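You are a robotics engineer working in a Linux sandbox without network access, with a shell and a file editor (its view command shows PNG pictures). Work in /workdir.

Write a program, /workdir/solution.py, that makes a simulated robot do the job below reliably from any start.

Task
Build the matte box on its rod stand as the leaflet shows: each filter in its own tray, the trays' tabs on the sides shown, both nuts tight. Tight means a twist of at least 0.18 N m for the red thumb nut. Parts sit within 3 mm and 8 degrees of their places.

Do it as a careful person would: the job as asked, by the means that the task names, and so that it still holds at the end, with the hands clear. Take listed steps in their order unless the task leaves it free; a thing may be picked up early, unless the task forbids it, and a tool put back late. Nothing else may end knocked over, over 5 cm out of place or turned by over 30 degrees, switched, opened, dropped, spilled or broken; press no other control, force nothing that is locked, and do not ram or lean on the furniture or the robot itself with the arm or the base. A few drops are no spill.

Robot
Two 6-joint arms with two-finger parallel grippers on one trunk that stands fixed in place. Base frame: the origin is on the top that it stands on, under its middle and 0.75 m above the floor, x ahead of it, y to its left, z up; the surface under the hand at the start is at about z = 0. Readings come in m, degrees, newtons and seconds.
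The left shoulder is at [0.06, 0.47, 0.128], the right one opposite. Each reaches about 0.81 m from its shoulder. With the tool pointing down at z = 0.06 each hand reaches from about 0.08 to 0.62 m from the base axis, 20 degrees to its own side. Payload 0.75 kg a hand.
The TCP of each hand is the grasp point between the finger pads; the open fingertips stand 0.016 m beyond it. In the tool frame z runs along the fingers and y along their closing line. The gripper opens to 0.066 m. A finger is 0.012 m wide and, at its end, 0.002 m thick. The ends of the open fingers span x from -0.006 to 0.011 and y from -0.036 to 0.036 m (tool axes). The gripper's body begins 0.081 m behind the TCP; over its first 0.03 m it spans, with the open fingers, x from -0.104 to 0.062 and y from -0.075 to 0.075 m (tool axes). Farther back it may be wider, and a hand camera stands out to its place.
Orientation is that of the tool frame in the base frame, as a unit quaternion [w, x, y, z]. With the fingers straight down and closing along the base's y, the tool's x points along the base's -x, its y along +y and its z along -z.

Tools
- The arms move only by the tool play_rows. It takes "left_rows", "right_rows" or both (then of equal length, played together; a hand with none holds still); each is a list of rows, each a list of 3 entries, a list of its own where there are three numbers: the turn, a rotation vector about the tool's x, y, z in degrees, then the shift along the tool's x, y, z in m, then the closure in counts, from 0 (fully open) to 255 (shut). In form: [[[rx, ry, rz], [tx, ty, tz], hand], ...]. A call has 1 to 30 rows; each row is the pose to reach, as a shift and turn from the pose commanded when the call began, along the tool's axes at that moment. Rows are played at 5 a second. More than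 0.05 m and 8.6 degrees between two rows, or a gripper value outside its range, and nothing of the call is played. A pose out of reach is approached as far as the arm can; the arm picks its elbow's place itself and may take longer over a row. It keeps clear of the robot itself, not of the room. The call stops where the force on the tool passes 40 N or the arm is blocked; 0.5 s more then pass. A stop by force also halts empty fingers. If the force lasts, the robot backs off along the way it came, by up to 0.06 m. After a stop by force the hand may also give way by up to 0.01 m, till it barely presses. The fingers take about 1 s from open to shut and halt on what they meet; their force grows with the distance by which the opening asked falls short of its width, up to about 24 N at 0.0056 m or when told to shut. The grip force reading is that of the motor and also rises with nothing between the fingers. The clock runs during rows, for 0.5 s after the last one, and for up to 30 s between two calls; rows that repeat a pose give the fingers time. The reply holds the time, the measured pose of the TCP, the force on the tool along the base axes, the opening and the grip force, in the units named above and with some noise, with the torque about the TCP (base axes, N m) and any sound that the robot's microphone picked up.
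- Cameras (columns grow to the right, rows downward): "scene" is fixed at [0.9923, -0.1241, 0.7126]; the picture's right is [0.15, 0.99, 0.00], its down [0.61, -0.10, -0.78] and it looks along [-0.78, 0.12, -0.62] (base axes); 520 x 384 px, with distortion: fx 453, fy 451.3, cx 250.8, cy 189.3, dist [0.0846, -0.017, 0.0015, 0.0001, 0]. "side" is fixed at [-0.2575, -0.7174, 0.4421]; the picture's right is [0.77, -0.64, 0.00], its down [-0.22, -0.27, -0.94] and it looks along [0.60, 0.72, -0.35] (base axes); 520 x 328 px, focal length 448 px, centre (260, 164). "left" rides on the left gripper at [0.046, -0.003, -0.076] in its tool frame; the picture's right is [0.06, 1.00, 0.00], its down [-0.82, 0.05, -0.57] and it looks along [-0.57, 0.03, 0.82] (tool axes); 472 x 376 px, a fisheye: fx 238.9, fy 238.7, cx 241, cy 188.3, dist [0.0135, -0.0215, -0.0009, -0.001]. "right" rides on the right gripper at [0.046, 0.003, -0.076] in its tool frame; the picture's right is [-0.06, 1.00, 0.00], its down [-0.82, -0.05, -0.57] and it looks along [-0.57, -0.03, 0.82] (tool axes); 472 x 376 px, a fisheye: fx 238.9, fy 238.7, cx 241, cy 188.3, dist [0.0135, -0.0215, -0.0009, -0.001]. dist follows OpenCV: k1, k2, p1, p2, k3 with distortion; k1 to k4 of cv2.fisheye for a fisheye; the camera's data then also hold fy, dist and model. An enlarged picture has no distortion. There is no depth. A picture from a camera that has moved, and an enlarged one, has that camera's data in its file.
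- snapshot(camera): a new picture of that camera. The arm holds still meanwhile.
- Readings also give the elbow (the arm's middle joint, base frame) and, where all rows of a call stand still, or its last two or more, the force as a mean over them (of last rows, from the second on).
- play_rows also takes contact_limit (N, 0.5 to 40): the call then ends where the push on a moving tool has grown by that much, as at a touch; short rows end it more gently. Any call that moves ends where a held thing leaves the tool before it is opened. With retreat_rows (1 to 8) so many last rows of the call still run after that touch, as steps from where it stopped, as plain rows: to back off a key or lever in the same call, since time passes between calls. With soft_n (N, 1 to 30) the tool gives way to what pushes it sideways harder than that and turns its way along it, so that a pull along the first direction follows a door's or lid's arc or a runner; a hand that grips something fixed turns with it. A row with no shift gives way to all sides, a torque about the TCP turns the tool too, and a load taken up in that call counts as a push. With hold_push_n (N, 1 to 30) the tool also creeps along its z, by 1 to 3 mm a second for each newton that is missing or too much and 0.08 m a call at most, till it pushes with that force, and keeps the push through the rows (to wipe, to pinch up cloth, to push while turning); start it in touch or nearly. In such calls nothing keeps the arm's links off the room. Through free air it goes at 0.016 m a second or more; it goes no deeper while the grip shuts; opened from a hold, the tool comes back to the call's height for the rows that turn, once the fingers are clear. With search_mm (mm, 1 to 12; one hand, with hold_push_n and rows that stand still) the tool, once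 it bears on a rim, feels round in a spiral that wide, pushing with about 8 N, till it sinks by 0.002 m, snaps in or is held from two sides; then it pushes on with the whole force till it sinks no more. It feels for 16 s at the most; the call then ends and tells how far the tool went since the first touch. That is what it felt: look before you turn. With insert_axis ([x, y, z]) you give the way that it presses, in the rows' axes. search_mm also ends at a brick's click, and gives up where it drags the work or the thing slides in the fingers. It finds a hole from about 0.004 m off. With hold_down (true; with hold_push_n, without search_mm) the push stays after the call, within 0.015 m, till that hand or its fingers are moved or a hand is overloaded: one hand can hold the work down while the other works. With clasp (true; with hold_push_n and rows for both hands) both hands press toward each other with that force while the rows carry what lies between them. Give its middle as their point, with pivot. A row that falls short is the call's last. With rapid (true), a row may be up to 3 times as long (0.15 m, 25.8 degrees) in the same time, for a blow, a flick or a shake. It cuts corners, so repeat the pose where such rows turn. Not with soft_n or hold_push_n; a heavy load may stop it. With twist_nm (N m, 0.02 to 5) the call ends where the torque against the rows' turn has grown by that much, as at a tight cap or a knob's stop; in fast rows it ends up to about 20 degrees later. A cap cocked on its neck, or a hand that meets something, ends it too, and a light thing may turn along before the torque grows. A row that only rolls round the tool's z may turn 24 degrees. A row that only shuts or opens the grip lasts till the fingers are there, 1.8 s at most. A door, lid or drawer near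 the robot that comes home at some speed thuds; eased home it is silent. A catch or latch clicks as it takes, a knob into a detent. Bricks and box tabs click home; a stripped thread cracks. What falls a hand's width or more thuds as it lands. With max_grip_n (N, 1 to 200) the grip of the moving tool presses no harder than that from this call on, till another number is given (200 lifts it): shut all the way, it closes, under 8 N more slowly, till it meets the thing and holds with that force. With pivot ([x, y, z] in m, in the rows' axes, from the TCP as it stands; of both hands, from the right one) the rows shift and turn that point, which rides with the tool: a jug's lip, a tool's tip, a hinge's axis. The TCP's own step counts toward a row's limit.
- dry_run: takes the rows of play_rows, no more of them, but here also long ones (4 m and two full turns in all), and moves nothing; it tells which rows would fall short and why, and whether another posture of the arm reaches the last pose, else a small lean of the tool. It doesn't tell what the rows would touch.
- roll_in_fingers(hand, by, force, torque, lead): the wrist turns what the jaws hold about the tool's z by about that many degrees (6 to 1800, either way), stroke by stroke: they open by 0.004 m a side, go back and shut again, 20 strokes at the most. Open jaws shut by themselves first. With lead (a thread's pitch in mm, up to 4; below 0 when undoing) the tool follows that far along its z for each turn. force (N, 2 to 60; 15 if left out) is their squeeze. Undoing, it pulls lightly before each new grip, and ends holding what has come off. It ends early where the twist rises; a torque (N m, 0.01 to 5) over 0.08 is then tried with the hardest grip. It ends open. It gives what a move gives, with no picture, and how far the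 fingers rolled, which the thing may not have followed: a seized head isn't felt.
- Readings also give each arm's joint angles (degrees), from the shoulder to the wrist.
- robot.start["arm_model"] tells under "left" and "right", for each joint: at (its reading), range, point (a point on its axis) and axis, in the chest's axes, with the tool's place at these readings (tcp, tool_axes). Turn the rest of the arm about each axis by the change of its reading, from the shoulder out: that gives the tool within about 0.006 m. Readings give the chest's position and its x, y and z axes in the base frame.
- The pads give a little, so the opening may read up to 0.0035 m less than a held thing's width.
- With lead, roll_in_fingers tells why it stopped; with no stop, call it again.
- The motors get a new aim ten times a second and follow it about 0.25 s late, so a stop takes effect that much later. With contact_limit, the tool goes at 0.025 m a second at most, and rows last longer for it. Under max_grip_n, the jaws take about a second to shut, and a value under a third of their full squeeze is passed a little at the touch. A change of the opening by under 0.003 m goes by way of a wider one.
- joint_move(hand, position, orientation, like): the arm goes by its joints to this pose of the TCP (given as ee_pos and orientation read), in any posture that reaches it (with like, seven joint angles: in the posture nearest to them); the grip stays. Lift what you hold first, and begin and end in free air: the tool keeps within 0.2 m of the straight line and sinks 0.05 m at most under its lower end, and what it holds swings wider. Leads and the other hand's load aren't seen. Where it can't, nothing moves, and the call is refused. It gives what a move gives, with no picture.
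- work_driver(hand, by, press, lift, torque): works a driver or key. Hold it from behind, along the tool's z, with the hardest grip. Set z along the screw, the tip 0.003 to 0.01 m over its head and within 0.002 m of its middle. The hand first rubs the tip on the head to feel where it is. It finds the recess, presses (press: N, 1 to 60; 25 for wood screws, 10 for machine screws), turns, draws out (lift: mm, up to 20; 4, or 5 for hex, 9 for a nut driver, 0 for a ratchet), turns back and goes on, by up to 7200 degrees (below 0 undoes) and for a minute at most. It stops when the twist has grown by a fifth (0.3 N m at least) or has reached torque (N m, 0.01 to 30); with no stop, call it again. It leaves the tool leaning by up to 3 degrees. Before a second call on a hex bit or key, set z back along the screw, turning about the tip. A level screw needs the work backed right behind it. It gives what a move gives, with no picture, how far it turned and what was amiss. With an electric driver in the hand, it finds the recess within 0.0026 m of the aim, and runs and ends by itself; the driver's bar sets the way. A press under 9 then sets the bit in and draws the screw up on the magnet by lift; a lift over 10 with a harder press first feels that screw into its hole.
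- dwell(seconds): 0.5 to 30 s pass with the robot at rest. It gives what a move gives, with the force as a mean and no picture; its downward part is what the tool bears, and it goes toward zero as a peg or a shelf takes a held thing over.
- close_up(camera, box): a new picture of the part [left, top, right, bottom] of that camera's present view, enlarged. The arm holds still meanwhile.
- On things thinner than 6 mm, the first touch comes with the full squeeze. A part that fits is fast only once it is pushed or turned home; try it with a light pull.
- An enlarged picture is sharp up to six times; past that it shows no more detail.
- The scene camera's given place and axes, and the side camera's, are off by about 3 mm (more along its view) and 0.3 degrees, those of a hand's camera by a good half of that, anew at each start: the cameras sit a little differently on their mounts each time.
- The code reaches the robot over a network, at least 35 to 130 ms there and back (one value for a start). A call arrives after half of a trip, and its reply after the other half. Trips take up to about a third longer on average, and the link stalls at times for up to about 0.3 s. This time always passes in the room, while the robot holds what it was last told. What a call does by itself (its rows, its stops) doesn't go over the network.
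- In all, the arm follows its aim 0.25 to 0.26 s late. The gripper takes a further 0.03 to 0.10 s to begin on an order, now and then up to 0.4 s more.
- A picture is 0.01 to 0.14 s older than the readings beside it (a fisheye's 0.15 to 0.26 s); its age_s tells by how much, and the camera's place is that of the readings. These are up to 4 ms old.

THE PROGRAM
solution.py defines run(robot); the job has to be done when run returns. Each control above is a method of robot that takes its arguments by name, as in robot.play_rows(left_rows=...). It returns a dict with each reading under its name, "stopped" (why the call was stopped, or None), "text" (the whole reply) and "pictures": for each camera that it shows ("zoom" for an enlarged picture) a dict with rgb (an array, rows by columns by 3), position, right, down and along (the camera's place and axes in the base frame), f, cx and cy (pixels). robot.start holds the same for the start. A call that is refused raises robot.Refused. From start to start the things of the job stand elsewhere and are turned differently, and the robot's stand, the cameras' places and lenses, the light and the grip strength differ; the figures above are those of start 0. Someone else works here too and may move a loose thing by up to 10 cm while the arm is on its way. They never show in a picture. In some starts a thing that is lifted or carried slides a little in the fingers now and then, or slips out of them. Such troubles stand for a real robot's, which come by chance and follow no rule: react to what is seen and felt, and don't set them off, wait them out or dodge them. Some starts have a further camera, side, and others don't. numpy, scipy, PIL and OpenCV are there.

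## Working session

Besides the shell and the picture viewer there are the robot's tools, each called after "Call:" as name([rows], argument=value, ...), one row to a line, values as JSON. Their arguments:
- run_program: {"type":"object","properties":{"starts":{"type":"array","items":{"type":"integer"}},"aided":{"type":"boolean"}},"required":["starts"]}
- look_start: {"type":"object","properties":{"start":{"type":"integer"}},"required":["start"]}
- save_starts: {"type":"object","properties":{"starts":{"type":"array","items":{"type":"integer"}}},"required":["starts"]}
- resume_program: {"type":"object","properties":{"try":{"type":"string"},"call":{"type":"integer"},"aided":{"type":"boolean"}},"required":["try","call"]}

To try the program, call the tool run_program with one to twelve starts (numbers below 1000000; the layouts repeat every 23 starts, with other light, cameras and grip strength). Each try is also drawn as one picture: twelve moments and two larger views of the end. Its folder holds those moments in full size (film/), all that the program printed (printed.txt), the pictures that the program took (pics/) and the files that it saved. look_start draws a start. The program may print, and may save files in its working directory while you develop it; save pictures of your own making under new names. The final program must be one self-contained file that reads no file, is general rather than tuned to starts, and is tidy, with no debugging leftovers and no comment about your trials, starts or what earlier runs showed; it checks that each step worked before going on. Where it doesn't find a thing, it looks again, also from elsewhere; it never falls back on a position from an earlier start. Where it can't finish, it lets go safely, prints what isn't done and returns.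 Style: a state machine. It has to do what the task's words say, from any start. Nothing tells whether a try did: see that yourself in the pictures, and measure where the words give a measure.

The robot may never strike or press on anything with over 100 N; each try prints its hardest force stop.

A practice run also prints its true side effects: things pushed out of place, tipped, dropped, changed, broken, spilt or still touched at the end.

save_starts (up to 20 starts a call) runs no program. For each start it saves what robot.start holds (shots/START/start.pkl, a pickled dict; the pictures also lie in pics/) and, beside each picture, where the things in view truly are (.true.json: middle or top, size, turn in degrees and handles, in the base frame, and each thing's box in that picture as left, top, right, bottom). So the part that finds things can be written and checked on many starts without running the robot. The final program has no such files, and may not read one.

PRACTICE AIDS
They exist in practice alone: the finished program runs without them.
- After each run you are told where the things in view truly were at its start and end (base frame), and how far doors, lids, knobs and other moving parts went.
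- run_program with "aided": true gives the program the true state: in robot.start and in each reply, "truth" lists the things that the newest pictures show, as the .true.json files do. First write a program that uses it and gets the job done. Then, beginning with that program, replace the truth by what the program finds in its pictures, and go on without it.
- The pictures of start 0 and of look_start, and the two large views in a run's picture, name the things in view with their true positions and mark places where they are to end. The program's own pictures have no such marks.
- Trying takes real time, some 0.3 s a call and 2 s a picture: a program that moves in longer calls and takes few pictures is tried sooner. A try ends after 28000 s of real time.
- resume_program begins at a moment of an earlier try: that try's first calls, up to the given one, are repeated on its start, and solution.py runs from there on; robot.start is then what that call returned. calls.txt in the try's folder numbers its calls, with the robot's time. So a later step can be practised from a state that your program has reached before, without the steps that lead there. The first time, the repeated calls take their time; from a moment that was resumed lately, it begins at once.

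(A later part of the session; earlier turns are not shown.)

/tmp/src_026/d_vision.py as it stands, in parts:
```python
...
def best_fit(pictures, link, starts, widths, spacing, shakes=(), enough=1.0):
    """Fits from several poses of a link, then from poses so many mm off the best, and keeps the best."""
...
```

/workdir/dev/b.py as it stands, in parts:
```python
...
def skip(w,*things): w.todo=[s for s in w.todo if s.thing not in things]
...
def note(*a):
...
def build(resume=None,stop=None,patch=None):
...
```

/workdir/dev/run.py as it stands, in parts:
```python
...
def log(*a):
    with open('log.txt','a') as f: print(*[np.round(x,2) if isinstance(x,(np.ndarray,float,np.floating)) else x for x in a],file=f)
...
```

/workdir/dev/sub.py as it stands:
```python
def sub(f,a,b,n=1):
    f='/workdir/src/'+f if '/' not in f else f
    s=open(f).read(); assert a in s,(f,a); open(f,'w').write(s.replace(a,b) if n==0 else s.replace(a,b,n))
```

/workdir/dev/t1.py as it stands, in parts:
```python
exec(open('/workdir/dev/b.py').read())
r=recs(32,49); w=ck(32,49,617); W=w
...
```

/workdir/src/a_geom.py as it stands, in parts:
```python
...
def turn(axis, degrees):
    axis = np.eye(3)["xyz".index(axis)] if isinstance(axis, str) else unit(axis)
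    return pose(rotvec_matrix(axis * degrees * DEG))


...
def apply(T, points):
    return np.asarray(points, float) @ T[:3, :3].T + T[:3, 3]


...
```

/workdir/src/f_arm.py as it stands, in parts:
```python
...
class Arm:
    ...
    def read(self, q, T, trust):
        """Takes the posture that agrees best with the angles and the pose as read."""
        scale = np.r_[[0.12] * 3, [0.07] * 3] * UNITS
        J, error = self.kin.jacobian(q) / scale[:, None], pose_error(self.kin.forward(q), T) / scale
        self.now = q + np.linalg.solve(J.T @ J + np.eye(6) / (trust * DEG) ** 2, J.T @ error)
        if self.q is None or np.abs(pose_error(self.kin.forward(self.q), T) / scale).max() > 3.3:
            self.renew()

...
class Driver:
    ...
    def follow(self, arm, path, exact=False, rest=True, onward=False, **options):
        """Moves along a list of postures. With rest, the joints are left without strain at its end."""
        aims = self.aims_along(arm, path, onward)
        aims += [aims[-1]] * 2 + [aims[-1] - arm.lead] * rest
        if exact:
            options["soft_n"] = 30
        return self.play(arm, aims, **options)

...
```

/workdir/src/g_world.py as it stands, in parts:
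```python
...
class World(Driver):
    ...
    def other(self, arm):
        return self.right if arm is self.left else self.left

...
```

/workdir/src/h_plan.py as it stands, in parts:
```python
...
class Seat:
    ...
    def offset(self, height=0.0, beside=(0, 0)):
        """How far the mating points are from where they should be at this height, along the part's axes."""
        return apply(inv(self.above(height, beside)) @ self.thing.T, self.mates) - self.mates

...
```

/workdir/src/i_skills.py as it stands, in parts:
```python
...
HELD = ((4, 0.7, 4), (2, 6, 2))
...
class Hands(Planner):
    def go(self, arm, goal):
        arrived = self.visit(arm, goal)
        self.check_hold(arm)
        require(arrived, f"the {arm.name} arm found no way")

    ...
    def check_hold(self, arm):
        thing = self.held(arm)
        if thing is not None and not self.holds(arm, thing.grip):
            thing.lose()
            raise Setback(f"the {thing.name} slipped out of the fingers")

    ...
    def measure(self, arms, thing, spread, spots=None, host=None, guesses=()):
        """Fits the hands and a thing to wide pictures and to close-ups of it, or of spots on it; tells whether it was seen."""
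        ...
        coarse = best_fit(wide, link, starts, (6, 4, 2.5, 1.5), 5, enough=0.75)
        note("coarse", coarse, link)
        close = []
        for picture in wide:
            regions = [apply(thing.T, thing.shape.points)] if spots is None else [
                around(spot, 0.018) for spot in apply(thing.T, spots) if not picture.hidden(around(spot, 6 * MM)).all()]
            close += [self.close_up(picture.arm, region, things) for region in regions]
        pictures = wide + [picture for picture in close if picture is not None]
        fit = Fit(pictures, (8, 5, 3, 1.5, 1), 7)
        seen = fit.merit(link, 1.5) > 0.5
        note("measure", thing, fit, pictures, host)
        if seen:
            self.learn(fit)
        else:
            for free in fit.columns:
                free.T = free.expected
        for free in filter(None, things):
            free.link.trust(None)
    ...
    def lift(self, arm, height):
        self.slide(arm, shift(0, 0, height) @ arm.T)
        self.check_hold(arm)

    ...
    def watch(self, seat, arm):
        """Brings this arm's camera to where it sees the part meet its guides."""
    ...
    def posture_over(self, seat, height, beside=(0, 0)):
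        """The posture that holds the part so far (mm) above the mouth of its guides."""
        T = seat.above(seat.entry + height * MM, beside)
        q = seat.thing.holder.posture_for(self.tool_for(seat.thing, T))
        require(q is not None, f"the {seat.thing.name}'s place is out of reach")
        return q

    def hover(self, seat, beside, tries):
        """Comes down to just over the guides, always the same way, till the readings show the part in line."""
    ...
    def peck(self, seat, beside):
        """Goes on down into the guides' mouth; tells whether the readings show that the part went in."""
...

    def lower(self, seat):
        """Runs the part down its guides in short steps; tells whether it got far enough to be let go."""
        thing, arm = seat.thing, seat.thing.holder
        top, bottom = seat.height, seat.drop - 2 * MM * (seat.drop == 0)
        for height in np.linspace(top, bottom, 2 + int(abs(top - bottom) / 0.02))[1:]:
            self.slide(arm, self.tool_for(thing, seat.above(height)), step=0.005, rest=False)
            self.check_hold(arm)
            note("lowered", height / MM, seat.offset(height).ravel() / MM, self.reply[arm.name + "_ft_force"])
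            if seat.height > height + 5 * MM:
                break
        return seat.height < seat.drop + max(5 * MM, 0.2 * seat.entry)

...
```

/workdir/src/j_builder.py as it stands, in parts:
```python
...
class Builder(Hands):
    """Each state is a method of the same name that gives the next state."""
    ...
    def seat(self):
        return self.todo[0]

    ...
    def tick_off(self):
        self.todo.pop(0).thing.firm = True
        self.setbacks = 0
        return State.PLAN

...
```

```bash
cd /workdir; cat > dev/t_peck.py <<'E'
import sys,re,glob,numpy as np
def nums(s): return np.array([float(x) for x in re.findall(r'-?\d+\.?\d*',s)])
for f in sorted(glob.glob('/workdir/runs/%03d_start*/log.txt'%int(sys.argv[1]))):
    part=None; out={}; arm=''
    for l in open(f):
        if l.startswith('== FIT'): part=l.split()[2]
        if l.startswith('   leg'): arm=' '.join(l.split('merit')[0].split()[-3:])
        if l.startswith('   hover'): h=nums(l[l.index('['):]).reshape(-1,3); nh=nh+1 if 'nh' in dir() else 1
        if l.startswith('   pecked'):
            v=nums(l[l.index('['):]); b=v[:2]; o=v[2:].reshape(-1,3)
            out.setdefault((part,arm),[]).append('b(%.1f,%.1f) %dh(%.1f,%.1f,%.1f) e(%.1f,%.1f,%.1f)'%(*b,nh,*h.mean(0),*o.mean(0))); nh=0
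    for k,v in out.items():
        if len(v)>=int(sys.argv[2]): print(f.split('/')[3],k); print('   '+'\n   '.join(v))
E
python3 dev/t_peck.py 32 4
```

```text
032_start49 ('housing', 'left lean -24')
   b(0.0,0.0) 5h(-0.9,0.8,-0.7) e(0.5,1.2,-0.1)
   b(1.3,0.0) 5h(1.7,0.8,-0.5) e(2.9,0.7,-0.3)
   b(-1.3,0.0) 5h(-0.3,-0.4,-0.7) e(-0.5,-0.1,-0.2)
   b(0.0,-1.3) 5h(1.5,-0.6,-0.6) e(2.8,-0.3,0.1)
   b(0.0,1.3) 5h(0.1,0.2,-1.8) e(-0.1,0.9,-0.3)
   b(1.3,-1.3) 5h(0.6,-0.1,-0.7) e(1.9,-1.7,-0.3)
   b(-1.3,1.3) 5h(2.6,0.6,1.0) e(1.8,1.6,-0.2)
   b(-1.3,-1.3) 5h(-0.5,0.4,0.8) e(-0.6,-0.6,-0.1)
   b(1.3,1.3) 5h(0.5,1.4,-0.1) e(2.2,2.5,-0.4)
   b(0.0,0.0) 5h(-1.8,0.1,-0.1) e(-1.4,1.3,-5.8)
032_start49 ('blue', 'left lean -36')
   b(0.0,0.0) 5h(-0.3,0.2,-0.2) e(0.8,0.3,-1.4)
   b(1.3,0.0) 3h(-0.2,-0.5,0.0) e(1.9,-0.2,-0.3)
   b(-1.3,0.0) 3h(0.2,-0.3,0.3) e(-0.4,-0.3,-1.2)
   b(0.0,-1.6) 4h(0.1,-0.7,-0.6) e(1.9,-3.8,0.7)
   b(0.0,1.6) 3h(0.3,-0.6,-0.2) e(0.3,1.5,-2.8)
032_start55 ('second', 'left lean 25')
   b(0.0,0.0) 5h(-1.0,-0.9,1.0) e(0.5,-3.3,1.8)
   b(1.6,0.0) 5h(-0.6,-0.4,-0.8) e(0.8,-4.3,2.4)
   b(-1.6,0.0) 4h(0.5,0.3,-0.0) e(1.9,-0.2,2.1)
   b(0.0,-1.6) 5h(0.7,0.1,1.9) e(0.2,-3.3,2.5)
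   b(0.0,1.6) 5h(-0.2,-0.3,-0.4) e(3.2,-1.9,2.6)
   b(1.6,-1.6) 3h(-0.2,0.1,-0.5) e(0.3,-5.8,1.8)
   b(-1.6,1.6) 4h(0.1,-0.1,-0.1) e(2.9,-0.8,2.2)
   b(-1.6,-1.6) 3h(-0.1,-0.1,-0.6) e(-1.2,0.2,-4.4)
032_start55 ('flag', 'right lean 0')
   b(0.0,0.0) 4h(-0.1,-0.1,0.7) e(-0.1,0.5,-0.9)
   b(1.1,0.0) 4h(1.3,-1.5,0.2) e(-0.1,-0.3,-1.4)
   b(-1.1,0.0) 4h(-0.4,-0.2,-0.3) e(-2.4,-1.2,-0.5)
   b(0.0,-1.2) 5h(0.4,0.4,-0.2) e(-1.4,0.1,-1.0)
   b(0.0,1.2) 5h(-0.3,-0.5,0.3) e(-1.4,1.0,-0.4)
   b(1.1,-1.2) 5h(-0.4,-0.7,-0.2) e(-0.8,-2.0,-0.3)
   b(-1.1,1.2) 5h(-0.1,0.6,-0.2) e(-2.3,1.4,-0.5)
   b(-1.1,-1.2) 5h(-0.5,-0.8,0.5) e(-2.2,-2.9,-0.4)
   b(1.1,1.2) 5h(-0.7,-0.5,-0.0) e(-0.2,-0.2,-5.7)
032_start57 ('second', 'right lean 45')
   b(0.0,0.0) 3h(0.3,-0.4,-0.9) e(0.4,0.5,1.3)
   b(1.6,0.0) 2h(-0.2,0.5,-1.0) e(0.2,-0.2,1.3)
   b(-1.6,0.0) 3h(0.2,-0.6,-0.7) e(-0.9,3.0,1.4)
   b(0.0,-1.6) 4h(0.6,1.6,1.4) e(-1.7,0.4,-5.4)
032_start65 ('hood', 'right lean 0')
   b(0.0,0.0) 4h(0.2,0.6,-1.2) e(0.5,0.1,-5.7)
   b(1.4,0.0) 4h(-0.1,-0.2,0.8) e(0.9,-0.2,-3.7)
   b(-1.4,0.0) 5h(0.3,0.3,-0.7) e(0.5,-0.8,-2.3)
   b(0.0,-1.6) 3h(-0.1,0.3,0.4) e(0.5,-0.2,-3.1)
   b(0.0,1.6) 5h(1.0,-0.2,-0.0) e(0.0,0.1,-4.6)
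   b(1.4,-1.6) 5h(0.4,0.6,0.2) e(1.1,-0.5,-3.4)
032_start65 ('flag', 'right lean 0')
   b(0.0,0.0) 5h(0.3,0.3,-0.0) e(-0.8,1.1,-0.7)
   b(1.1,0.0) 5h(0.2,0.0,0.7) e(0.2,0.8,-1.3)
   b(-1.1,0.0) 4h(0.1,-0.4,-0.8) e(-1.8,0.1,-0.6)
   b(0.0,-1.2) 5h(1.1,0.5,0.1) e(0.7,-0.3,-0.1)
   b(0.0,1.2) 5h(-0.6,-1.1,-0.5) e(-1.4,0.4,-1.2)
   b(1.1,-1.2) 5h(-0.7,-1.1,0.1) e(-0.6,-1.7,0.3)
   b(-1.1,1.2) 4h(0.2,-0.1,0.2) e(-1.2,1.6,-0.8)
   b(-1.1,-1.2) 3h(-0.3,0.1,0.1) e(-0.3,-0.3,-5.3)
```

```bash
cd /workdir; awk '/== FIT hood/{f=1} /== PLAN flag/{f=0} f' runs/032_start65/log.txt | grep -E "pecked|lowered|measure|check" | sed 's/  */ /g; s/pics [0-9-]*//' | cut -c1-200; grep -h "lowered" runs/032_start{57,55}/log.txt | sed 's/  */ /g' | awk '{printf "%s ", $3; for(i=4;i<=NF;i++) printf "%s ", $i; print ""}' | tr -d '[]' | awk '{printf "%.0f:%.1f ", $1, ($4)}'
```

```text
 measure hood #564  r0.62/246 l0.75/280 merit 0.79>0.77 moved [-0. -0.4 0.1 -0.2 -0.3 0.1] sd 0.12 0.09 host [-0.2 0.6 0. -0. 0.1 -0.1] 
 measure hood #570  r0.66/261 l0.75/241 merit 0.76>0.80 moved [-0.1 -0.2 0.1 -0.1 0. -0.1] sd 0.16 0.10 host [-0. -0.4 -0. -0.1 0.2 0.1] 
 pecked #573 [0. 0.] [ 0.59 0.1 -5.78 0.49 0.1 -5.7 ]
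 measure hood #576  r0.64/271 l0.77/238 merit 0.74>0.66 moved [-5.7 -0.1 0. 0.1 3.1 0.9] sd 0.28 0.17 host [ 0.1 0.1 0. 0. -0.1 -0.5] 
 measure hood #584  r0.64/282 l0.74/240 merit 0.77>0.76 moved [ 5.8 0.2 0.1 0.1 -3.1 -0.8] sd 0.13 0.09 host [-0.3 0.4 0. 0.1 0.1 0.3] 
 pecked #587 [1.4 0. ] [ 1.15 -0.23 -3.74 0.64 -0.23 -3.68]
 measure hood #589  r0.63/264 l0.79/237 merit 0.73>0.66 moved [-7. -1.9 -0.3 -1.1 3.8 0.2] sd 0.46 0.27 host [ 0.4 -0.1 0. -0. -0. -0. ] 
 measure hood #597  r0.64/259 l0.76/240 merit 0.79>0.77 moved [ 6.7 1.8 0.8 1.1 -3.7 -0.2] sd 0.12 0.09 host [-0.4 0.1 0. 0. 0.1 -0.2] 
 pecked #601 [-1.4 0. ] [ 0.15 -0.75 -2.43 0.79 -0.75 -2.16]
 measure hood #607  r0.65/266 l0.75/238 merit 0.75>0.80 moved [-0.2 -0.3 0.2 -0.2 0.1 -0.1] sd 0.29 0.18 host [ 0.3 -0.4 -0. -0.1 -0. 0.2] 
 pecked #609 [ 0. -1.6] [ 0.58 -0.24 -3.46 0.44 -0.24 -2.77]
 measure hood #611  r0.63/264 l0.79/236 merit 0.70>0.67 moved [-6.5 -0.7 -0.5 -0.4 3.6 0.2] sd 0.45 0.26 host [ 0.3 -0. -0. -0. -0.1 0.1] 
 measure hood #619  r0.64/252 l0.75/235 merit 0.78>0.76 moved [ 6.5 0.8 0.6 0.5 -3.5 -0. ] sd 0.12 0.09 host [-0.6 0.4 0. 0.1 0.2 -0.2] 
 pecked #623 [0. 1.6] [ 0.3 0.13 -4.77 -0.22 0.13 -4.38]
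 measure hood #626  r0.63/273 l0.77/234 merit 0.72>0.67 moved [-5.7 0.4 0.2 0.3 3. 0.7] sd 0.29 0.17 host [ 0.2 -0.1 0. -0.1 -0.1 -0.3] 
 measure hood #634  r0.66/276 l0.75/242 merit 0.77>0.75 moved [ 5.7 -0.4 0. -0.2 -3. -0.7] sd 0.12 0.09 host [-0. -0.7 0. -0. 0. 0.3] 
 pecked #638 [ 1.4 -1.6] [ 1.23 -0.48 -3.7 1.03 -0.48 -3.1 ]
 measure hood #641  r0.63/267 l0.78/235 merit 0.74>0.77 moved [-0.2 0.1 0.2 -0. 0.1 -0.2] sd 0.29 0.18 host [ 0.2 -0.3 -0. -0.1 0.1 0.2] 
 lowered #642 77.57 [-0.05 -0.53 0.5 0.11 -0.53 0.51] [4.4, 7.2, 4.0]
 lowered #643 57.68 [-0.08 -0.4 -0.59 0.06 -0.4 -0.6 ] [4.7, 7.9, 3.1]
 lowered #644 37.79 [ 0.32 -0.17 -0.8 0.44 -0.17 -0.83] [5.5, 7.3, 2.3]
 lowered #645 17.89 [ 0.27 0.07 -0.32 0.13 0.07 0.06] [3.2, 3.2, 1.3]
 lowered #646 -2.0 [ 0.1 -0.27 2.88 0.01 -0.27 2.55] [1.4, 1.3, 10.3]
 measure hood #654  r0.66/373 l0.78/241 merit 0.71>0.77 moved [-0.3 0. -0.1 0.2 0.4 0.4] sd 0.24 0.16 host [ 0.1 0.1 -0. -0. -0.1 -0.1] TRUE-BELIEF [1.3 1.4 0.2] yaw -90.0 tilt 1
 check hood [ 0.07 -0.19 -0.07 -0.69 -0.2 0.38] (-111.4 -61.6 45.8 h-91 l0.7) TRUE-BELIEF [1.3 1.4 0.2] yaw -90.0 tilt 1
-2:2.2 7:-0.4 7:-0.0 77:0.7 57:0.3 37:2.2 18:1.3 -2:2.1 78:1.3 60:1.0 42:0.6 24:2.1 78:-2.6 58:-2.1 38:-1.8 18:-1.7 -2:1.2 80:2.9 61:1.1 43:-0.9 24:0.7 78:-0.1 58:0.8 38:-0.1 18:-0.1 -2:2.3 -2:3.5 -2:1.7 7:0.0 7:1.3 78:0.0 58:-0.5 38:-0.5 18:0.5 -2:2.6 79:1.0 60:0.7 42:0.0 24:0.4 78:0.7 58:-2.9 38:0.9 18:-1.3 -2:1.7 77:0.6 60:-0.8 42:-1.4 24:-0.1 76:0.2 56:0.7 37:0.3 17:-0.2 -2:2.4 -2:2.5 
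```

```bash
cd /workdir; awk '/^class Fit/{f=1} /^def aim_camera/{f=0} f' src/d_vision.py; grep -n -A22 "^class Link" src/*.py | cut -d- -f3- | head -30; grep -n "^def \|^class " src/d_vision.py src/a_geom.py src/b_solid.py | awk -F'[ (:]' '{printf "%s ", $4}'
```

```text
class Fit:
    """Corrects the free links so that the bodies' edges lie on the steps in the pictures."""

    def __init__(self, pictures, widths=(6, 3, 1.5, 1), spacing=8):
        links = [link for p in pictures for chain in [p.chain] + [b.chain for b in p.bodies if b.fitted]
                 for link in chain if link.weight is not None]
        self.columns = {link: 6 * k for k, link in enumerate(dict.fromkeys(links))}
        for width in widths:
            self.marks = marks_of(pictures, spacing)
            for m in self.marks:
                m.scan(int(3 * width) + 1)
            for narrowing in (1.0, 0.85, 0.7):
                self.step(max(width * narrowing, 0.9))

    def step(self, width):
        size = 6 * len(self.columns)
        H, g = np.zeros((size, size)), np.zeros(size)
        for link, k in self.columns.items():
            H[k:k + 6, k:k + 6] = link.weight
            g[k:k + 6] = link.weight @ to_twist(inv(link.T) @ link.expected)
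        for m in self.marks:
            offset, sure = m.match(width)
            J = m.jacobian(self.columns, size)
            w = sure * m.shares / (1.0 + 0.5 * width) ** 2
            H += J.T @ (w[:, None] * J)
            g += J.T @ (w * offset)
        self.covariance = np.linalg.inv(H)
        delta = self.covariance @ g
        for link, k in self.columns.items():
            link.T = link.T @ from_twist(delta[k:k + 6])

    def marks_beyond(self, link):
        return [m for m in self.marks if link is None or link in m.body.chain]

    def support(self, link=None, width=1.2):
        """The share of the outlines that lies on a step, and the number of marks that this rests on."""
        hits = [(np.abs(offset) < width)[m.outline] & (sure > 0.25)[m.outline]
                for m in self.marks_beyond(link) for offset, sure in [m.match(width)]]
        hits = np.concatenate(hits) if hits else np.zeros(0)
        return hits.sum() / max(len(hits), 1), len(hits)

    def merit(self, link=None, width=1.0):
        """How well the marks, or those of the bodies beyond a link, lie on steps: from 0 to 1."""
        hits, total = 0.0, 3.0
        for m in self.marks_beyond(link):
            offset, sure = m.match(width)
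            hits += (np.minimum(2 * sure, 1) * np.exp(-0.5 * (offset / (0.9 * width)) ** 2)) @ m.shares
            total += m.shares.sum()
        return hits / total

    def doubts(self, link):
        """Twists of 1 mm along which the link is least well known."""
        k = self.columns[link]
        covariance = self.covariance[k:k + 6, k:k + 6]
        ways = np.linalg.eigh(covariance[:3, :3])[1].T[::-1]
        return [covariance[:, :3] @ way / (way @ covariance[:3, :3] @ way) * MM for way in ways]

    def spread(self, link):
        """The standard deviations of a link's twist (mm, degrees)."""
        k = self.columns[link]
        return np.sqrt(np.diag(self.covariance)[k:k + 6]) / np.r_[[MM] * 3, [DEG] * 3]


def best_fit(pictures, link, starts, widths, spacing, shakes=(), enough=1.0):
    """Fits from several poses of a link, then from poses so many mm off the best, and keeps the best."""
    links = [link for p in pictures for chain in [p.chain] + [b.chain for b in p.bodies] for link in chain
             if link.weight is not None]
    judged = None if any(link in p.chain for p in pictures) else link
    best = (-1.0, None, [link.T for link in links])

    def attempt(T, values, widths):
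        for other, value in zip(links, values):
            other.T = value
        link.T = T
        fit = Fit(pictures, widths, spacing)
        return max(best, (fit.merit(judged, widths[-1] ** 0.5), fit, [link.T for link in links]), key=lambda result: result[0])

    first = best[2]
    for T in starts:
        best = attempt(T, first, widths) if best[0] < enough else best
    for size, k, sign in product(shakes, (0, 1), SIDES):
        if best[0] < enough and link in best[1].columns:
            T = best[2][links.index(link)]
            best = attempt(T @ from_twist(sign * size * best[1].doubts(link)[k]), best[2], widths[-3:])
    for other, value in zip(links, best[2]):
        other.T = value
    return best[1]


def direction_bins(normal):
    return np.round(np.arctan2(normal[..., 1], normal[..., 0]) / (np.pi / 8)).astype(int) % 8


src/d_vision.py:3:class Link:
    """One rigid step of a chain of frames. With a spread (mm, degrees) a fit may correct it."""

    def __init__(self, T, spread=None):
        self.T = np.array(T)
        self.trust(spread)

    def trust(self, spread, about=np.eye(4)):
        """Takes the present value as the expected one, within this spread along the axes of a frame on it."""
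        self.expected = self.T.copy()
        self.weight = None
        if spread is not None:
            spread = np.r_[np.broadcast_to(spread[0], 3) * MM, np.broadcast_to(spread[1], 3) * DEG]
            root = adjoint(inv(about)) / spread[:, None]
            self.weight = root.T @ root
        return self


def chain_pose(chain):
    T = np.eye(4)
    for link in chain:
        T = T @ link.T
    return T
Link chain_pose Body camera_pose Picture Marks marks_of Fit best_fit direction_bins aim_camera search distinct unit pose shift rotvec_matrix matrix_rotvec turn inv apply from_twist to_twist adjoint blend gap heading lean wrap around note Piece prism box circle rod cone ring frame Shape clearance 
```

```bash
cd /workdir; python3 - <<'E'
exec(open('/workdir/dev/sub.py').read())
sub('i_skills.py','''        fit = Fit(pictures, (8, 5, 3, 1.5, 1), 7)
''','''        moved = np.abs(apply(link.T, thing.shape.points) - apply(link.expected, thing.shape.points)).max() > 2 * MM
        fit = best_fit(pictures, link, [link.T, link.expected][:1 + moved], (8, 5, 3, 1.5, 1), 7)
''')
sub('i_skills.py','''    def lower(self, seat):
''','''    def rub(self, seat, beside, press, radius):
        """Rubs the part lightly on the mouth of its guides in a spiral (mm); tells whether the readings show that it went in."""
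        arm, height = seat.thing.holder, (seat.height - seat.entry) / MM - press
        middle = beside - 0.5 * (seat.local[:3, :3] @ seat.offset(seat.entry, beside).mean(0))[:2]
        radii = np.r_[np.linspace(0.3, 1, 25), 0.7, 0.4, 0] * radius * MM
        line = [self.posture_over(seat, height, middle + r * turn("z", 50 * k)[:2, 0]) for k, r in enumerate(radii)]
        self.follow(arm, line, exact=True, rest=False, onward=True)
        self.check_hold(arm)
        note("rubbed", press, radius, seat.offset(seat.entry).ravel() / MM)
        return seat.height < seat.entry - 2.2 * MM

    def lower(self, seat):
''')
E
cat > solution.py <<'E'
exec(open('/workdir/dev/b.py').read())
rng=np.random.default_rng(3)
def hostoff(seat,b=(0,0)): return (seat.local[:3,:3]@seat.offset(seat.entry,b).mean(0))/MM
def trials(w,seat,n):
    thing,arm=seat.thing,seat.thing.holder
    w.go(arm,w.posture_over(seat,22,seat.aside))
    eyes=[arm]+[w.other(arm)]*w.watch(seat,w.other(arm))
    host=None if seat.host is w.stand else seat.host
    look=lambda: w.measure(eyes,thing,HELD,None if thing.shape is NUT else seat.mates,host)
    look(); w.hover(seat,np.zeros(2),2); look()
    for k in range(n):
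        a=rng.uniform(0,6.283); b=np.array([np.cos(a),np.sin(a)])*1.6*MM*(k>1)
        w.hover(seat,b,2); h=hostoff(seat,b)
        top=2.2 if thing.shape is NUT else 0.7
        if k%2:
            w.follow(arm,[w.posture_over(seat,z,b) for z in (3,2.5,top)],exact=True,rest=False,onward=True); m=hostoff(seat,b)
            w.follow(arm,[w.posture_over(seat,z,b) for z in (0,-1.5,-3,-5)],exact=True,rest=False,onward=True)
        else: w.peck(seat,b); m=np.full(3,np.nan)
        e=hostoff(seat); s='TRIAL %s b%s hover%s mid%s end%s'%(thing.name[:4],*(np.round(v,1) for v in (b/MM,h,m,e)))
        for press,radius in (((2,3),(3.5,4.5)) if k%4<2 else ((3.5,4.5),(2,3))):
            if seat.height<seat.entry-2.2*MM: break
            w.rub(seat,b,press,radius); s+=' rub%.0f%s'%(radius,np.round(hostoff(seat),1))
            if seat.height<seat.entry-1.0*MM and seat.height>seat.entry-2.2*MM:
                w.follow(arm,[w.posture_over(seat,z,hostoff(seat)[:2]*MM) for z in (-3,-5,-6)],exact=True,rest=False,onward=True); s+=' push%.1f'%hostoff(seat)[2]
        log(s,'IN' if seat.height<seat.entry-2.2*MM else 'OUT')
        w.lift(arm,6*MM-seat.offset(seat.entry)[:,2].min())
        if k%3==2: look()
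_fit_in=Hands.fit_in
def fit_in(w,seat):
    if seat.thing.name not in EXTRA and seat.thing is not w.hood:
        EXTRA[seat.thing.name]=1; trials(w,seat,8)
    return _fit_in(w,seat)
Hands.fit_in=fit_in
Builder.on_screw=lambda w: w.tick_off()
def patch(w):
    w.PATIENCE=3; skip(w,w.nuts[1],w.blue,w.grey,w.yellow,w.orange)
run=build(patch=patch)
E
python3 -c "exec(open('/workdir/solution.py').read())"
```

```text
(no output)
```

Call:
run_program(starts=[5,49,65,55], aided=true)

```text
start 5: the program ran to its end; ended at 936 s after 428 calls; force stops 0; side effects: none; picture: runs/033_start5/film.png
truly, at the start (base frame, m): filter housing middle [0.381, 0.252, 0.064], turned 124.0 degrees; blue filter tray middle [0.206, 0.08, 0.076], turned -90.0 degrees; yellow filter tray middle [0.184, 0.138, 0.076], turned 90.0 degrees; grey square filter middle [0.195, 0.242, 0.061], turned -90.0 degrees; orange square filter middle [0.195, 0.192, 0.061], turned -90.0 degrees; lens hood middle [0.142, -0.347, 0.072], turned -104.0 degrees; top flag middle [0.365, -0.342, 0.035], turned -90.0 degrees; red thumb nut middle [0.351, -0.092, 0.018], turned -146.0 degrees; red thumb nut middle [0.386, 0.038, 0.018], turned 134.0 degrees; rod stand middle [0.245, -0.075, 0.042], turned -90.0 degrees; matte box kit board middle [0.355, -0.07, 0.024], turned -90.0 degrees; matte box leaflet middle [0.516, -0.07, 0.144], turned -90.0 degrees
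truly, at the end (base frame, m): filter housing middle [0.246, -0.057, 0.104], turned -89.0 degrees; blue filter tray middle [0.206, 0.08, 0.076], turned -90.0 degrees; yellow filter tray middle [0.184, 0.138, 0.076], turned 90.0 degrees; grey square filter middle [0.195, 0.242, 0.061], turned -90.0 degrees; orange square filter middle [0.195, 0.192, 0.061], turned -90.0 degrees; lens hood middle [0.247, -0.13, 0.118], turned -89.0 degrees; top flag middle [0.247, -0.171, 0.185], turned -89.0 degrees; red thumb nut middle [0.351, -0.092, 0.018], turned -146.0 degrees; red thumb nut middle [0.273, -0.025, 0.07], turned 81.0 degrees
The matte box is built.

start 49: the program ran to its end; ended at 1192 s after 537 calls; force stops 0; side effects: none; picture: runs/033_start49/film.png
truly, at the start (base frame, m): filter housing middle [0.429, 0.28, 0.064], turned -80.0 degrees; blue filter tray middle [0.206, 0.13, 0.076], turned -90.0 degrees; yellow filter tray middle [0.184, 0.188, 0.076], turned 90.0 degrees; grey square filter middle [0.195, 0.292, 0.061], turned -90.0 degrees; orange square filter middle [0.195, 0.242, 0.061], turned -90.0 degrees; lens hood middle [0.074, -0.238, 0.067], turned 33.0 degrees; top flag middle [0.346, -0.391, 0.009], turned -114.0 degrees; red thumb nut middle [0.161, -0.023, 0.018], turned -130.0 degrees; red thumb nut middle [0.216, -0.173, 0.018], turned 95.0 degrees; matte box leaflet middle [0.516, -0.02, 0.144], turned -90.0 degrees; matte box kit board middle [0.355, -0.02, 0.024], turned -90.0 degrees; rod stand middle [0.245, -0.025, 0.042], turned -90.0 degrees
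truly, at the end (base frame, m): filter housing middle [0.244, -0.01, 0.107], turned -91.0 degrees; blue filter tray middle [0.206, 0.13, 0.076], turned -90.0 degrees; yellow filter tray middle [0.184, 0.188, 0.076], turned 90.0 degrees; grey square filter middle [0.195, 0.292, 0.061], turned -90.0 degrees; orange square filter middle [0.195, 0.242, 0.061], turned -90.0 degrees; lens hood middle [0.243, -0.085, 0.116], turned -91.0 degrees; top flag middle [0.242, -0.129, 0.181], turned -91.0 degrees; red thumb nut middle [0.161, -0.023, 0.018], turned -130.0 degrees; red thumb nut middle [0.273, 0.025, 0.07], turned -131.0 degrees
The matte box is built.

start 65: the program ran to its end; ended at 959 s after 433 calls; force stops 0; side effects: none; picture: runs/033_start65/film.png
truly, at the start (base frame, m): filter housing middle [0.411, 0.268, 0.065], turned 119.0 degrees; blue filter tray middle [0.256, 0.08, 0.076], turned -90.0 degrees; yellow filter tray middle [0.234, 0.138, 0.076], turned 90.0 degrees; grey square filter middle [0.245, 0.242, 0.061], turned -90.0 degrees; orange square filter middle [0.245, 0.192, 0.061], turned -90.0 degrees; lens hood middle [0.126, -0.237, 0.07], turned -53.0 degrees; top flag middle [0.411, -0.426, 0.022], turned 63.0 degrees; red thumb nut middle [0.286, -0.349, 0.018], turned 8.0 degrees; red thumb nut middle [0.202, -0.004, 0.018], turned 24.0 degrees; rod stand middle [0.295, -0.075, 0.042], turned -90.0 degrees; matte box kit board middle [0.405, -0.07, 0.024], turned -90.0 degrees; matte box leaflet middle [0.566, -0.07, 0.144], turned -90.0 degrees
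truly, at the end (base frame, m): filter housing middle [0.296, -0.057, 0.104], turned -91.0 degrees; blue filter tray middle [0.256, 0.08, 0.076], turned -90.0 degrees; yellow filter tray middle [0.234, 0.138, 0.076], turned 90.0 degrees; grey square filter middle [0.245, 0.242, 0.061], turned -90.0 degrees; orange square filter middle [0.245, 0.192, 0.061], turned -90.0 degrees; lens hood middle [0.295, -0.131, 0.118], turned -91.0 degrees; top flag middle [0.295, -0.171, 0.185], turned -91.0 degrees; red thumb nut middle [0.286, -0.349, 0.018], turned 8.0 degrees; red thumb nut middle [0.323, -0.025, 0.07], turned 32.0 degrees
The matte box is built.

start 55: the program ran to its end; ended at 873 s after 412 calls; force stops 0; side effects: none; picture: runs/033_start55/film.png
truly, at the start (base frame, m): filter housing middle [0.484, 0.214, 0.064], turned -29.0 degrees; blue filter tray middle [0.306, 0.03, 0.076], turned -90.0 degrees; yellow filter tray middle [0.284, 0.088, 0.076], turned 90.0 degrees; grey square filter middle [0.295, 0.192, 0.061], turned -90.0 degrees; orange square filter middle [0.295, 0.142, 0.061], turned -90.0 degrees; lens hood middle [0.228, -0.294, 0.072], turned 87.0 degrees; top flag middle [0.271, -0.445, 0.012], turned -70.0 degrees; red thumb nut middle [0.489, 0.033, 0.018], turned 165.0 degrees; red thumb nut middle [0.463, -0.3, 0.018], turned -116.0 degrees; rod stand middle [0.345, -0.125, 0.042], turned -90.0 degrees; matte box kit board middle [0.455, -0.12, 0.024], turned -90.0 degrees; matte box leaflet middle [0.616, -0.12, 0.144], turned -90.0 degrees
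truly, at the end (base frame, m): filter housing middle [0.345, -0.107, 0.104], turned -91.0 degrees; blue filter tray middle [0.306, 0.03, 0.076], turned -90.0 degrees; yellow filter tray middle [0.284, 0.088, 0.076], turned 90.0 degrees; grey square filter middle [0.295, 0.192, 0.061], turned -90.0 degrees; orange square filter middle [0.295, 0.142, 0.061], turned -90.0 degrees; lens hood middle [0.345, -0.18, 0.118], turned -91.0 degrees; top flag middle [0.344, -0.221, 0.185], turned -91.0 degrees; red thumb nut middle [0.489, 0.033, 0.018], turned 165.0 degrees; red thumb nut middle [0.373, -0.075, 0.07], turned 131.0 degrees
The matte box is built.
```

```bash
cd /workdir; for s in 5 49 65 55; do echo "-- $s"; grep -E "TRIAL|SETBACK|Trace|Error|SOUND" runs/033_start$s/log.txt | sed 's/  */ /g; s/\[ /[/g; s/mid\[nan nan nan\]//; s/TRIAL //; s/hover/h/; s/end/e/' | cut -c1-150; done
```

```text
-- 5
hous b[0. 0.] h[-1. -0.3 3.3]  e[-0.9 -0.5 -4.7] IN
hous b[0. 0.] h[0.4 0.1 3.6] mid[-0.1 -0.1 0.4] e[-0.1 0. -5.7] IN
hous b[0.5 -1.5] h[0.6 -0.2 3. ]  e[-0.8 -1. -0.1] rub4[-0.1 -0.8 -4.5] IN
hous b[-1.4 -0.8] h[0.5 0.4 3.8] mid[-0.2 0.6 0.7] e[-2.1 -0.4 0.2] rub4[-2.4 0.8 0.3] rub3[-0.4 -1.2 -2.4] IN
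hous b[1.3 0.9] h[1.9 0.5 2. ]  e[0.9 0.4 -4.6] IN
hous b[-1.5 0.7] h[-0.1 2.2 3.5] mid[0.3 0.4 1. ] e[-1. 1. -0.2] rub3[-0.8 0.5 -3.4] IN
hous b[-1.6 0.2] h[-1.2 0.2 3.7]  e[-4.2 -0.9 -0. ] rub4[-3.2 1.7 -0.3] rub3[-3.2 -0.9 0. ] OUT
hous b[0.9 1.3] h[-0.2 0.1 4.6] mid[-0.9 -1.8 2.3] e[-0.8 -1.8 0.3] rub4[1.5 0.6 -4.5] IN
firs b[-0. -0.] h[-0.4 -0.1 2.8]  e[3.5 -0.6 0.1] rub3[-0.5 -0.4 -3.4] IN
firs b[0. 0.] h[0.2 -0.1 3.7] mid[0.2 -1.7 0.3] e[3. -0.8 -0.4] rub3[-0.1 -0.5 -2. ] push-6.2 IN
firs b[-1.2 1. ] h[0.2 0.4 4.2]  e[1.7 0.7 -0.1] rub4[-1.4 -0.6 -5.5] IN
firs b[-1.6 -0.2] h[0.6 0.2 3.6] mid[-0.1 -0.3 1.7] e[-0.7 -0.3 -3.6] IN
firs b[-1.5 0.7] h[0.1 0.6 3.1]  e[-0.1 -0.2 -0.2] rub3[-1.5 -0.3 -4.6] IN
firs b[-1.4 -0.8] h[0.2 -0. 3.5] mid[0.5 0.1 3. ] e[-0.8 -0.5 -3.4] IN
firs b[-0.1 -1.6] h[-1.2 -1.1 1.9]  e[1. -2.2 0.5] rub4[0.1 -2.8 0.5] rub3[0.3 -2.6 0.6] OUT
firs b[1.5 -0.4] h[0.3 0.1 3. ] mid[0.3 0.3 1.2] e[3.8 -0.1 0.5] rub4[2. -0.4 0.2] rub3[3.6 -1. 0.6] OUT
 SETBACK #267 TAKE the hood isn't where it was
flag b[-0. 0.] h[-0.2 -0.1 3.4]  e[0.5 0.7 -0.6] rub3[-0.1 -0.3 -2.4] IN
flag b[-0. -0.] h[0.1 -0.2 2.9] mid[-0.3 0.6 0.9] e[0.4 0.2 -4.4] IN
flag b[-0.5 -1.5] h[0. 0.2 2.7]  e[-0.6 -0.8 -0.3] rub4[-0.6 0.2 -0.8] rub3[-0.2 -1.3 -0.9] OUT
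flag b[-0.4 1.5] h[-0.1 -0.1 2.8] mid[0.3 -0.2 -0.4] e[-0.4 1.6 -0.4] rub4[-0.5 3. -1. ] rub3[-0.5 1.5 -0.8] OUT
flag b[1.6 0. ] h[0.6 -1.2 3. ]  e[1.2 -0.1 -5.6] IN
flag b[1.6 -0.3] h[-1.1 0.4 3.2] mid[-0.4 0.4 1. ] e[1.2 0.1 -5.6] IN
flag b[-0.5 1.5] h[0.2 0.1 3.2]  e[-0.3 2.1 -0.6] rub4[-0.7 3.4 -1.1] push-1.1 rub3[-0.7 1.2 -1.3] push-1.1 OUT
flag b[-0.6 1.5] h[0.3 -0.2 3.1] mid[-0.2 0.4 0.9] e[-0.8 2.2 -0.5] rub4[-0.2 2.8 -1.7] push-1.7 rub3[-0.9 1.9 -1.6] push-1.6 OUT
-- 49
hous b[0. 0.] h[-2. -1. 2.]  e[2.4 0.6 0.5] rub3[0.3 -0.9 0.9] rub4[-0.5 -0.1 0.9] OUT
hous b[0. 0.] h[0.2 -0.2 1.7] mid[-0.9 -0.5 1.7] e[1.2 0.1 0.7] rub3[0.2 -1.1 1.2] rub4[-0. 0.2 1.1] OUT
hous b[0.5 -1.5] h[-0.2 0.3 1.7]  e[1.1 -1.1 0.7] rub4[0.1 -1.3 0.9] rub3[1.1 -2.7 1.1] OUT
hous b[-1.4 -0.8] h[0.7 0.3 3.1] mid[-0.8 0.1 1.6] e[-0.6 -0.3 0.5] rub4[-2.4 -0.6 0.4] rub3[-1.2 -1.4 1. ] OUT
hous b[1.3 0.9] h[0.9 1.1 0.7]  e[2.4 1.8 -0.2] rub3[0.8 1.3 0.2] rub4[1.6 2.3 -0.1] OUT
hous b[-1.5 0.7] h[-2.1 -0.9 1.1] mid[-1.2 -0.2 0.8] e[-0.8 1.1 -0.2] rub3[-4.5 1.8 -4.3] IN
hous b[-1.6 0.2] h[1.9 0.7 2.2]  e[1.1 0.9 -0.9] rub4[-3.1 1.2 -5.6] IN
hous b[0.9 1.3] h[-1.4 -0.6 2.7] mid[0. -0.1 0.8] e[2.4 1.4 -0.1] rub4[-1.5 0.8 -4. ] IN
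 SETBACK #173 FIT the housing didn't enter its guides
firs b[-0. -0.] h[-0. -0.1 3.1]  e[-1.2 -0.1 -4.1] IN
firs b[0. 0.] h[-0.7 0.6 3.5] mid[-0.5 1.1 1.3] e[-0.8 0.2 -5.1] IN
firs b[-1.2 1. ] h[0.4 -0.2 2.9]  e[-1.8 1.4 -3.9] IN
firs b[-1.6 -0.2] h[0.8 0.2 2.5] mid[-0.3 1.4 1.1] e[-2.3 1.2 -1.3] rub4[-3.5 0.1 -1.2] push-1.3 rub3[-0.7 -0.2 -2.7] IN
firs b[-1.5 0.7] h[0.2 0.7 2.7]  e[-2.3 1.5 -1.5] rub3[-0.9 0.4 -3. ] IN
firs b[-1.4 -0.8] h[0.9 -0.4 2.4] mid[0.4 -0.1 1.4] e[-2.2 -0.5 -1.6] rub3[-0.9 -0.2 -5.2] IN
firs b[-0.1 -1.6] h[-0.1 0.3 2.8]  e[-1.4 -1.3 -1.9] rub4[-2.2 -0.7 -1.8] push-2.0 rub3[0.1 -0.9 -4.9] IN
firs b[1.5 -0.4] h[-1. -0.6 3.1] mid[-0.3 -0. 0.4] e[0.8 -0.3 -5.8] IN
flag b[-0. 0.] h[-0.8 0.5 3.9]  e[-0.2 -0.1 -0.8] rub3[-0.5 0.7 -0.8] rub4[-0.6 0.2 -1.1] OUT
flag b[-0. -0.] h[0.2 -0.5 3.2] mid[-0.1 -0.5 2.8] e[-0.5 -0.2 -0.8] rub3[-0. -1. -0.7] rub4[-0.6 1.2 -0.9] OUT
flag b[-0.5 -1.5] h[0.5 -0.4 2.6]  e[-1. -1.6 -0.9] rub4[-1.1 -1.4 -1.1] push-1.1 rub3[-0.4 -2.1 -0.9] OUT
flag b[-0.4 1.5] h[-0.1 0.2 3.4] mid[-0.4 0.2 3. ] e[-0.8 1.5 -0.4] rub4[-0.7 2.4 -0.5] rub3[-1.1 0.8 -0.2] OUT
flag b[1.6 0. ] h[0.2 -0.3 3.6]  e[1.2 -0.1 -2.8] IN
flag b[1.6 -0.3] h[0.9 -0.2 2. ] mid[0.6 -0.2 1.4] e[2. -0.7 -4.8] IN
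flag b[-0.5 1.5] h[0.1 0.4 2. ]  e[-0.3 1.8 -1.4] rub4[-0.5 2.5 -1.8] push-2.0 rub3[-1.4 0.6 -1.6] push-1.5 OUT
flag b[-0.6 1.5] h[-0.3 0.3 2.6] mid[0.5 0. 1.2] e[-0.4 1.5 -1.4] rub4[-0.6 2.1 -1.6] push-1.3 rub3[-0.7 0.9 -1.2] push-1.5 OUT
-- 65
hous b[0. 0.] h[-0.7 -0.6 4.4]  e[-1.2 -0.7 -1.2] rub3[-1.2 -0.5 -0.3] rub4[-1. 0.4 2.4] OUT
hous b[0. 0.] h[-0.1 -0.3 5.9] mid[0.8 -0.2 3.2] e[0.5 0.2 -1.1] rub3[-0.6 -0.3 2.2] rub4[-0.2 1. 3.5] OUT
hous b[0.5 -1.5] h[-1.6 0.1 3.9]  e[-0.2 -1.7 -0.1] rub4[-1.2 -0.6 0.2] rub3[0.3 -2. 4.6] OUT
hous b[-1.4 -0.8] h[-0.4 0.1 2.4] mid[-1.3 -0.8 0.2] e[-1.7 -1.1 -2.4] IN
hous b[1.3 0.9] h[0.9 0.4 2.9]  e[3.6 3.8 -1.6] rub3[-0.3 0.8 1.5] rub4[2. 1.6 3.1] OUT
hous b[-1.5 0.7] h[-0.2 0.2 2.7] mid[-0. 0.2 2.9] e[-0.9 1.2 -5. ] IN
hous b[-1.6 0.2] h[-0.7 0.3 4.5]  e[-1. 0.2 -2.8] IN
hous b[0.9 1.3] h[-0.2 0. 2.1] mid[0.7 1.6 1.6] e[2.9 4.6 -0.8] rub4[-1.1 0.9 -3.3] IN
firs b[-0. -0.] h[-0.6 -0.5 2.4]  e[1.8 0.4 0.8] rub3[-0.2 -1.7 -5.2] IN
firs b[0. 0.] h[-0.3 -1.4 3.1] mid[0.2 -1. 1.4] e[1.9 -0.5 0.8] rub3[-0.8 -2.6 -4.5] IN
firs b[-1.2 1. ] h[0.4 -0.7 3.7]  e[0.5 0.2 0.8] rub4[-1.2 -2.1 -3. ] IN
firs b[-1.6 -0.2] h[-0.6 -0.6 2.7] mid[0.6 -0. 2.8] e[0.7 0.7 0.6] rub4[-1. -2.1 -4.2] IN
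firs b[-1.5 0.7] h[0.5 0.5 4.1]  e[0.3 0.9 0.5] rub3[-0.5 0.1 0.6] rub4[-0.4 0.7 0.6] OUT
firs b[-1.4 -0.8] h[-0.1 0.2 3.3] mid[-0.3 -1.2 0.1] e[-0.4 -1.4 -4.3] IN
firs b[-0.1 -1.6] h[1.1 -1.2 2.8]  e[2.6 -3.1 0.5] rub4[-0.9 -1.9 -5.2] IN
firs b[1.5 -0.4] h[0.4 0.5 3.3] mid[0.8 -0.7 0.5] e[4.6 -0.6 0.6] rub4[2.4 -0.3 0.7] rub3[2.8 -0.5 0.7] OUT
flag b[-0. 0.] h[-0.4 0.2 3.5]  e[-0.9 0.6 -1.1] rub3[0.3 -0.3 -2.6] IN
flag b[-0. -0.] h[0.4 -0.2 3.1] mid[-0.2 0.2 1.8] e[-0.6 0.3 -1. ] rub3[0.4 0.7 -2.6] IN
flag b[-0.5 -1.5] h[-0.1 0.2 3.3]  e[-1. -1. -0.8] rub4[-0.5 0.1 -1. ] rub3[-0.6 -1.2 -0.9] OUT
flag b[-0.4 1.5] h[0.1 -0.6 2.1] mid[-0.3 -0.4 0.5] e[-1.2 1.6 -1.3] rub4[-0.1 3. -2. ] push-1.8 rub3[-0.8 1.2 -1.8] push-1.6 OUT
flag b[1.6 0. ] h[0. -0.1 3.1]  e[1.6 -0.1 -5.4] IN
flag b[1.6 -0.3] h[0.5 -0.3 2.7] mid[-0.3 0.2 0.4] e[1.2 0. -5.3] IN
flag b[-0.5 1.5] h[1.3 0.4 3. ]  e[-0.3 2.6 -0.8] rub4[0.5 2.8 -1.3] push-1.3 rub3[-0.4 2.1 -1.1] OUT
flag b[-0.6 1.5] h[-0.5 0.3 3.8] mid[-0.6 0.5 0.1] e[-1.7 2.2 -1. ] rub4[-0.6 2.6 -1.3] push-1.3 rub3[-1.2 1.7 -0.9] OUT
-- 55
 SETBACK #51 TAKE the fingers missed the housing
hous b[0. 0.] h[0.4 -0. 3.4]  e[-0.4 0.9 -4.2] IN
hous b[0. 0.] h[0.9 -1. 2.2] mid[-0. 0.4 0.9] e[0.2 0.4 -5.8] IN
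hous b[0.5 -1.5] h[-0.2 -0.1 3.2]  e[-1.1 -2.7 0.6] rub4[1.3 -0.8 -5.8] IN
hous b[-1.4 -0.8] h[0.1 -0.2 2.6] mid[-1.3 0.2 1.1] e[-2.1 -0.5 0.9] rub4[-4.2 1.2 0.7] rub3[-2.4 -0.3 0.9] OUT
hous b[1.3 0.9] h[0.5 -0.5 3.1]  e[0.7 1.7 0.5] rub3[0. 0.8 -2.8] IN
hous b[-1.5 0.7] h[0.2 -0.2 3.1] mid[-1. 0.5 0.9] e[-2.2 1.3 0.7] rub3[-4.4 0.8 0.9] rub4[-3.1 2.2 1. ] OUT
hous b[-1.6 0.2] h[1.6 -1. 2.2]  e[-1.1 0.3 0.4] rub4[-4.2 0.7 0.6] rub3[-0.1 -0.4 -4. ] IN
hous b[0.9 1.3] h[0.2 -0.3 2.8] mid[-0.5 -0.3 0.3] e[1.1 1.5 -6. ] IN
firs b[-0. -0.] h[-0.1 -0.6 2.9]  e[-0.7 0.1 -4.4] IN
firs b[0. 0.] h[0.2 0.3 3.9] mid[-0.2 -0.1 0.7] e[-0.4 -0.1 -3.2] IN
firs b[-1.2 1. ] h[0.5 -0.7 2.6]  e[-1.4 0.6 -4.5] IN
firs b[-1.6 -0.2] h[2. -1. 2.5] mid[1.1 -0.9 1.7] e[-1. -0.4 -3.7] IN
firs b[-1.5 0.7] h[0.5 -0. 2.8]  e[-1.1 0.1 -4.2] IN
firs b[-1.4 -0.8] h[-0.5 -0.2 2.1] mid[-0.7 -0. 1.3] e[-2.3 -0.7 1.1] rub3[-1.4 -0.2 -1.9] push-7.8 IN
firs b[-0.1 -1.6] h[-0.7 0. 3. ]  e[-1.2 -1.6 0.8] rub4[-2.4 -1.2 1. ] rub3[-1. -1.4 1. ] OUT
firs b[1.5 -0.4] h[0.6 -0.2 3.5] mid[-0.3 -0.1 1. ] e[0.9 -0.2 0.9] rub4[0. 0.3 -3.8] IN
flag b[-0. 0.] h[0.2 -0.3 2.6]  e[-0. 0.7 -0.7] rub3[0. -0. -0.6] rub4[0.8 1. -1.7] push-1.6 OUT
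flag b[-0. -0.] h[0.5 0.4 3.4] mid[0.6 0.7 -0.3] e[0.4 0.9 -0.7] rub3[-0.5 0.1 -0.5] rub4[0.1 0.8 -0.9] OUT
flag b[-0.5 -1.5] h[0.2 -0. 3.2]  e[-0.4 -0.9 -0.9] rub4[0.4 -0.1 -1.1] rub3[-1. -1.2 -0.6] OUT
flag b[-0.4 1.5] h[-0.1 0. 3.3] mid[-0.1 0.3 -0.1] e[-0.5 2. -0.3] rub4[0. 2.2 -0.9] rub3[-0.8 2.4 -0.3] OUT
flag b[1.6 0. ] h[-0. -0.2 3.5]  e[1.3 -0.2 -4.6] IN
flag b[1.6 -0.3] h[-0. 0.1 2.8] mid[-0.2 0.4 -0.3] e[1.6 -0.3 -5.7] IN
flag b[-0.5 1.5] h[0.1 -0.2 3. ]  e[-0.3 1.9 -0.9] rub4[-0. 3.2 -1.3] push-1.3 rub3[-0.1 1.8 -0.9] OUT
flag b[-0.6 1.5] h[-0.1 -0. 2.6] mid[-0.4 0.6 0.3] e[-0.9 2.2 -0.8] rub4[-1. 2.8 -1.5] push-1.7 rub3[-1.1 1.4 -1.4] push-1.4 OUT
```

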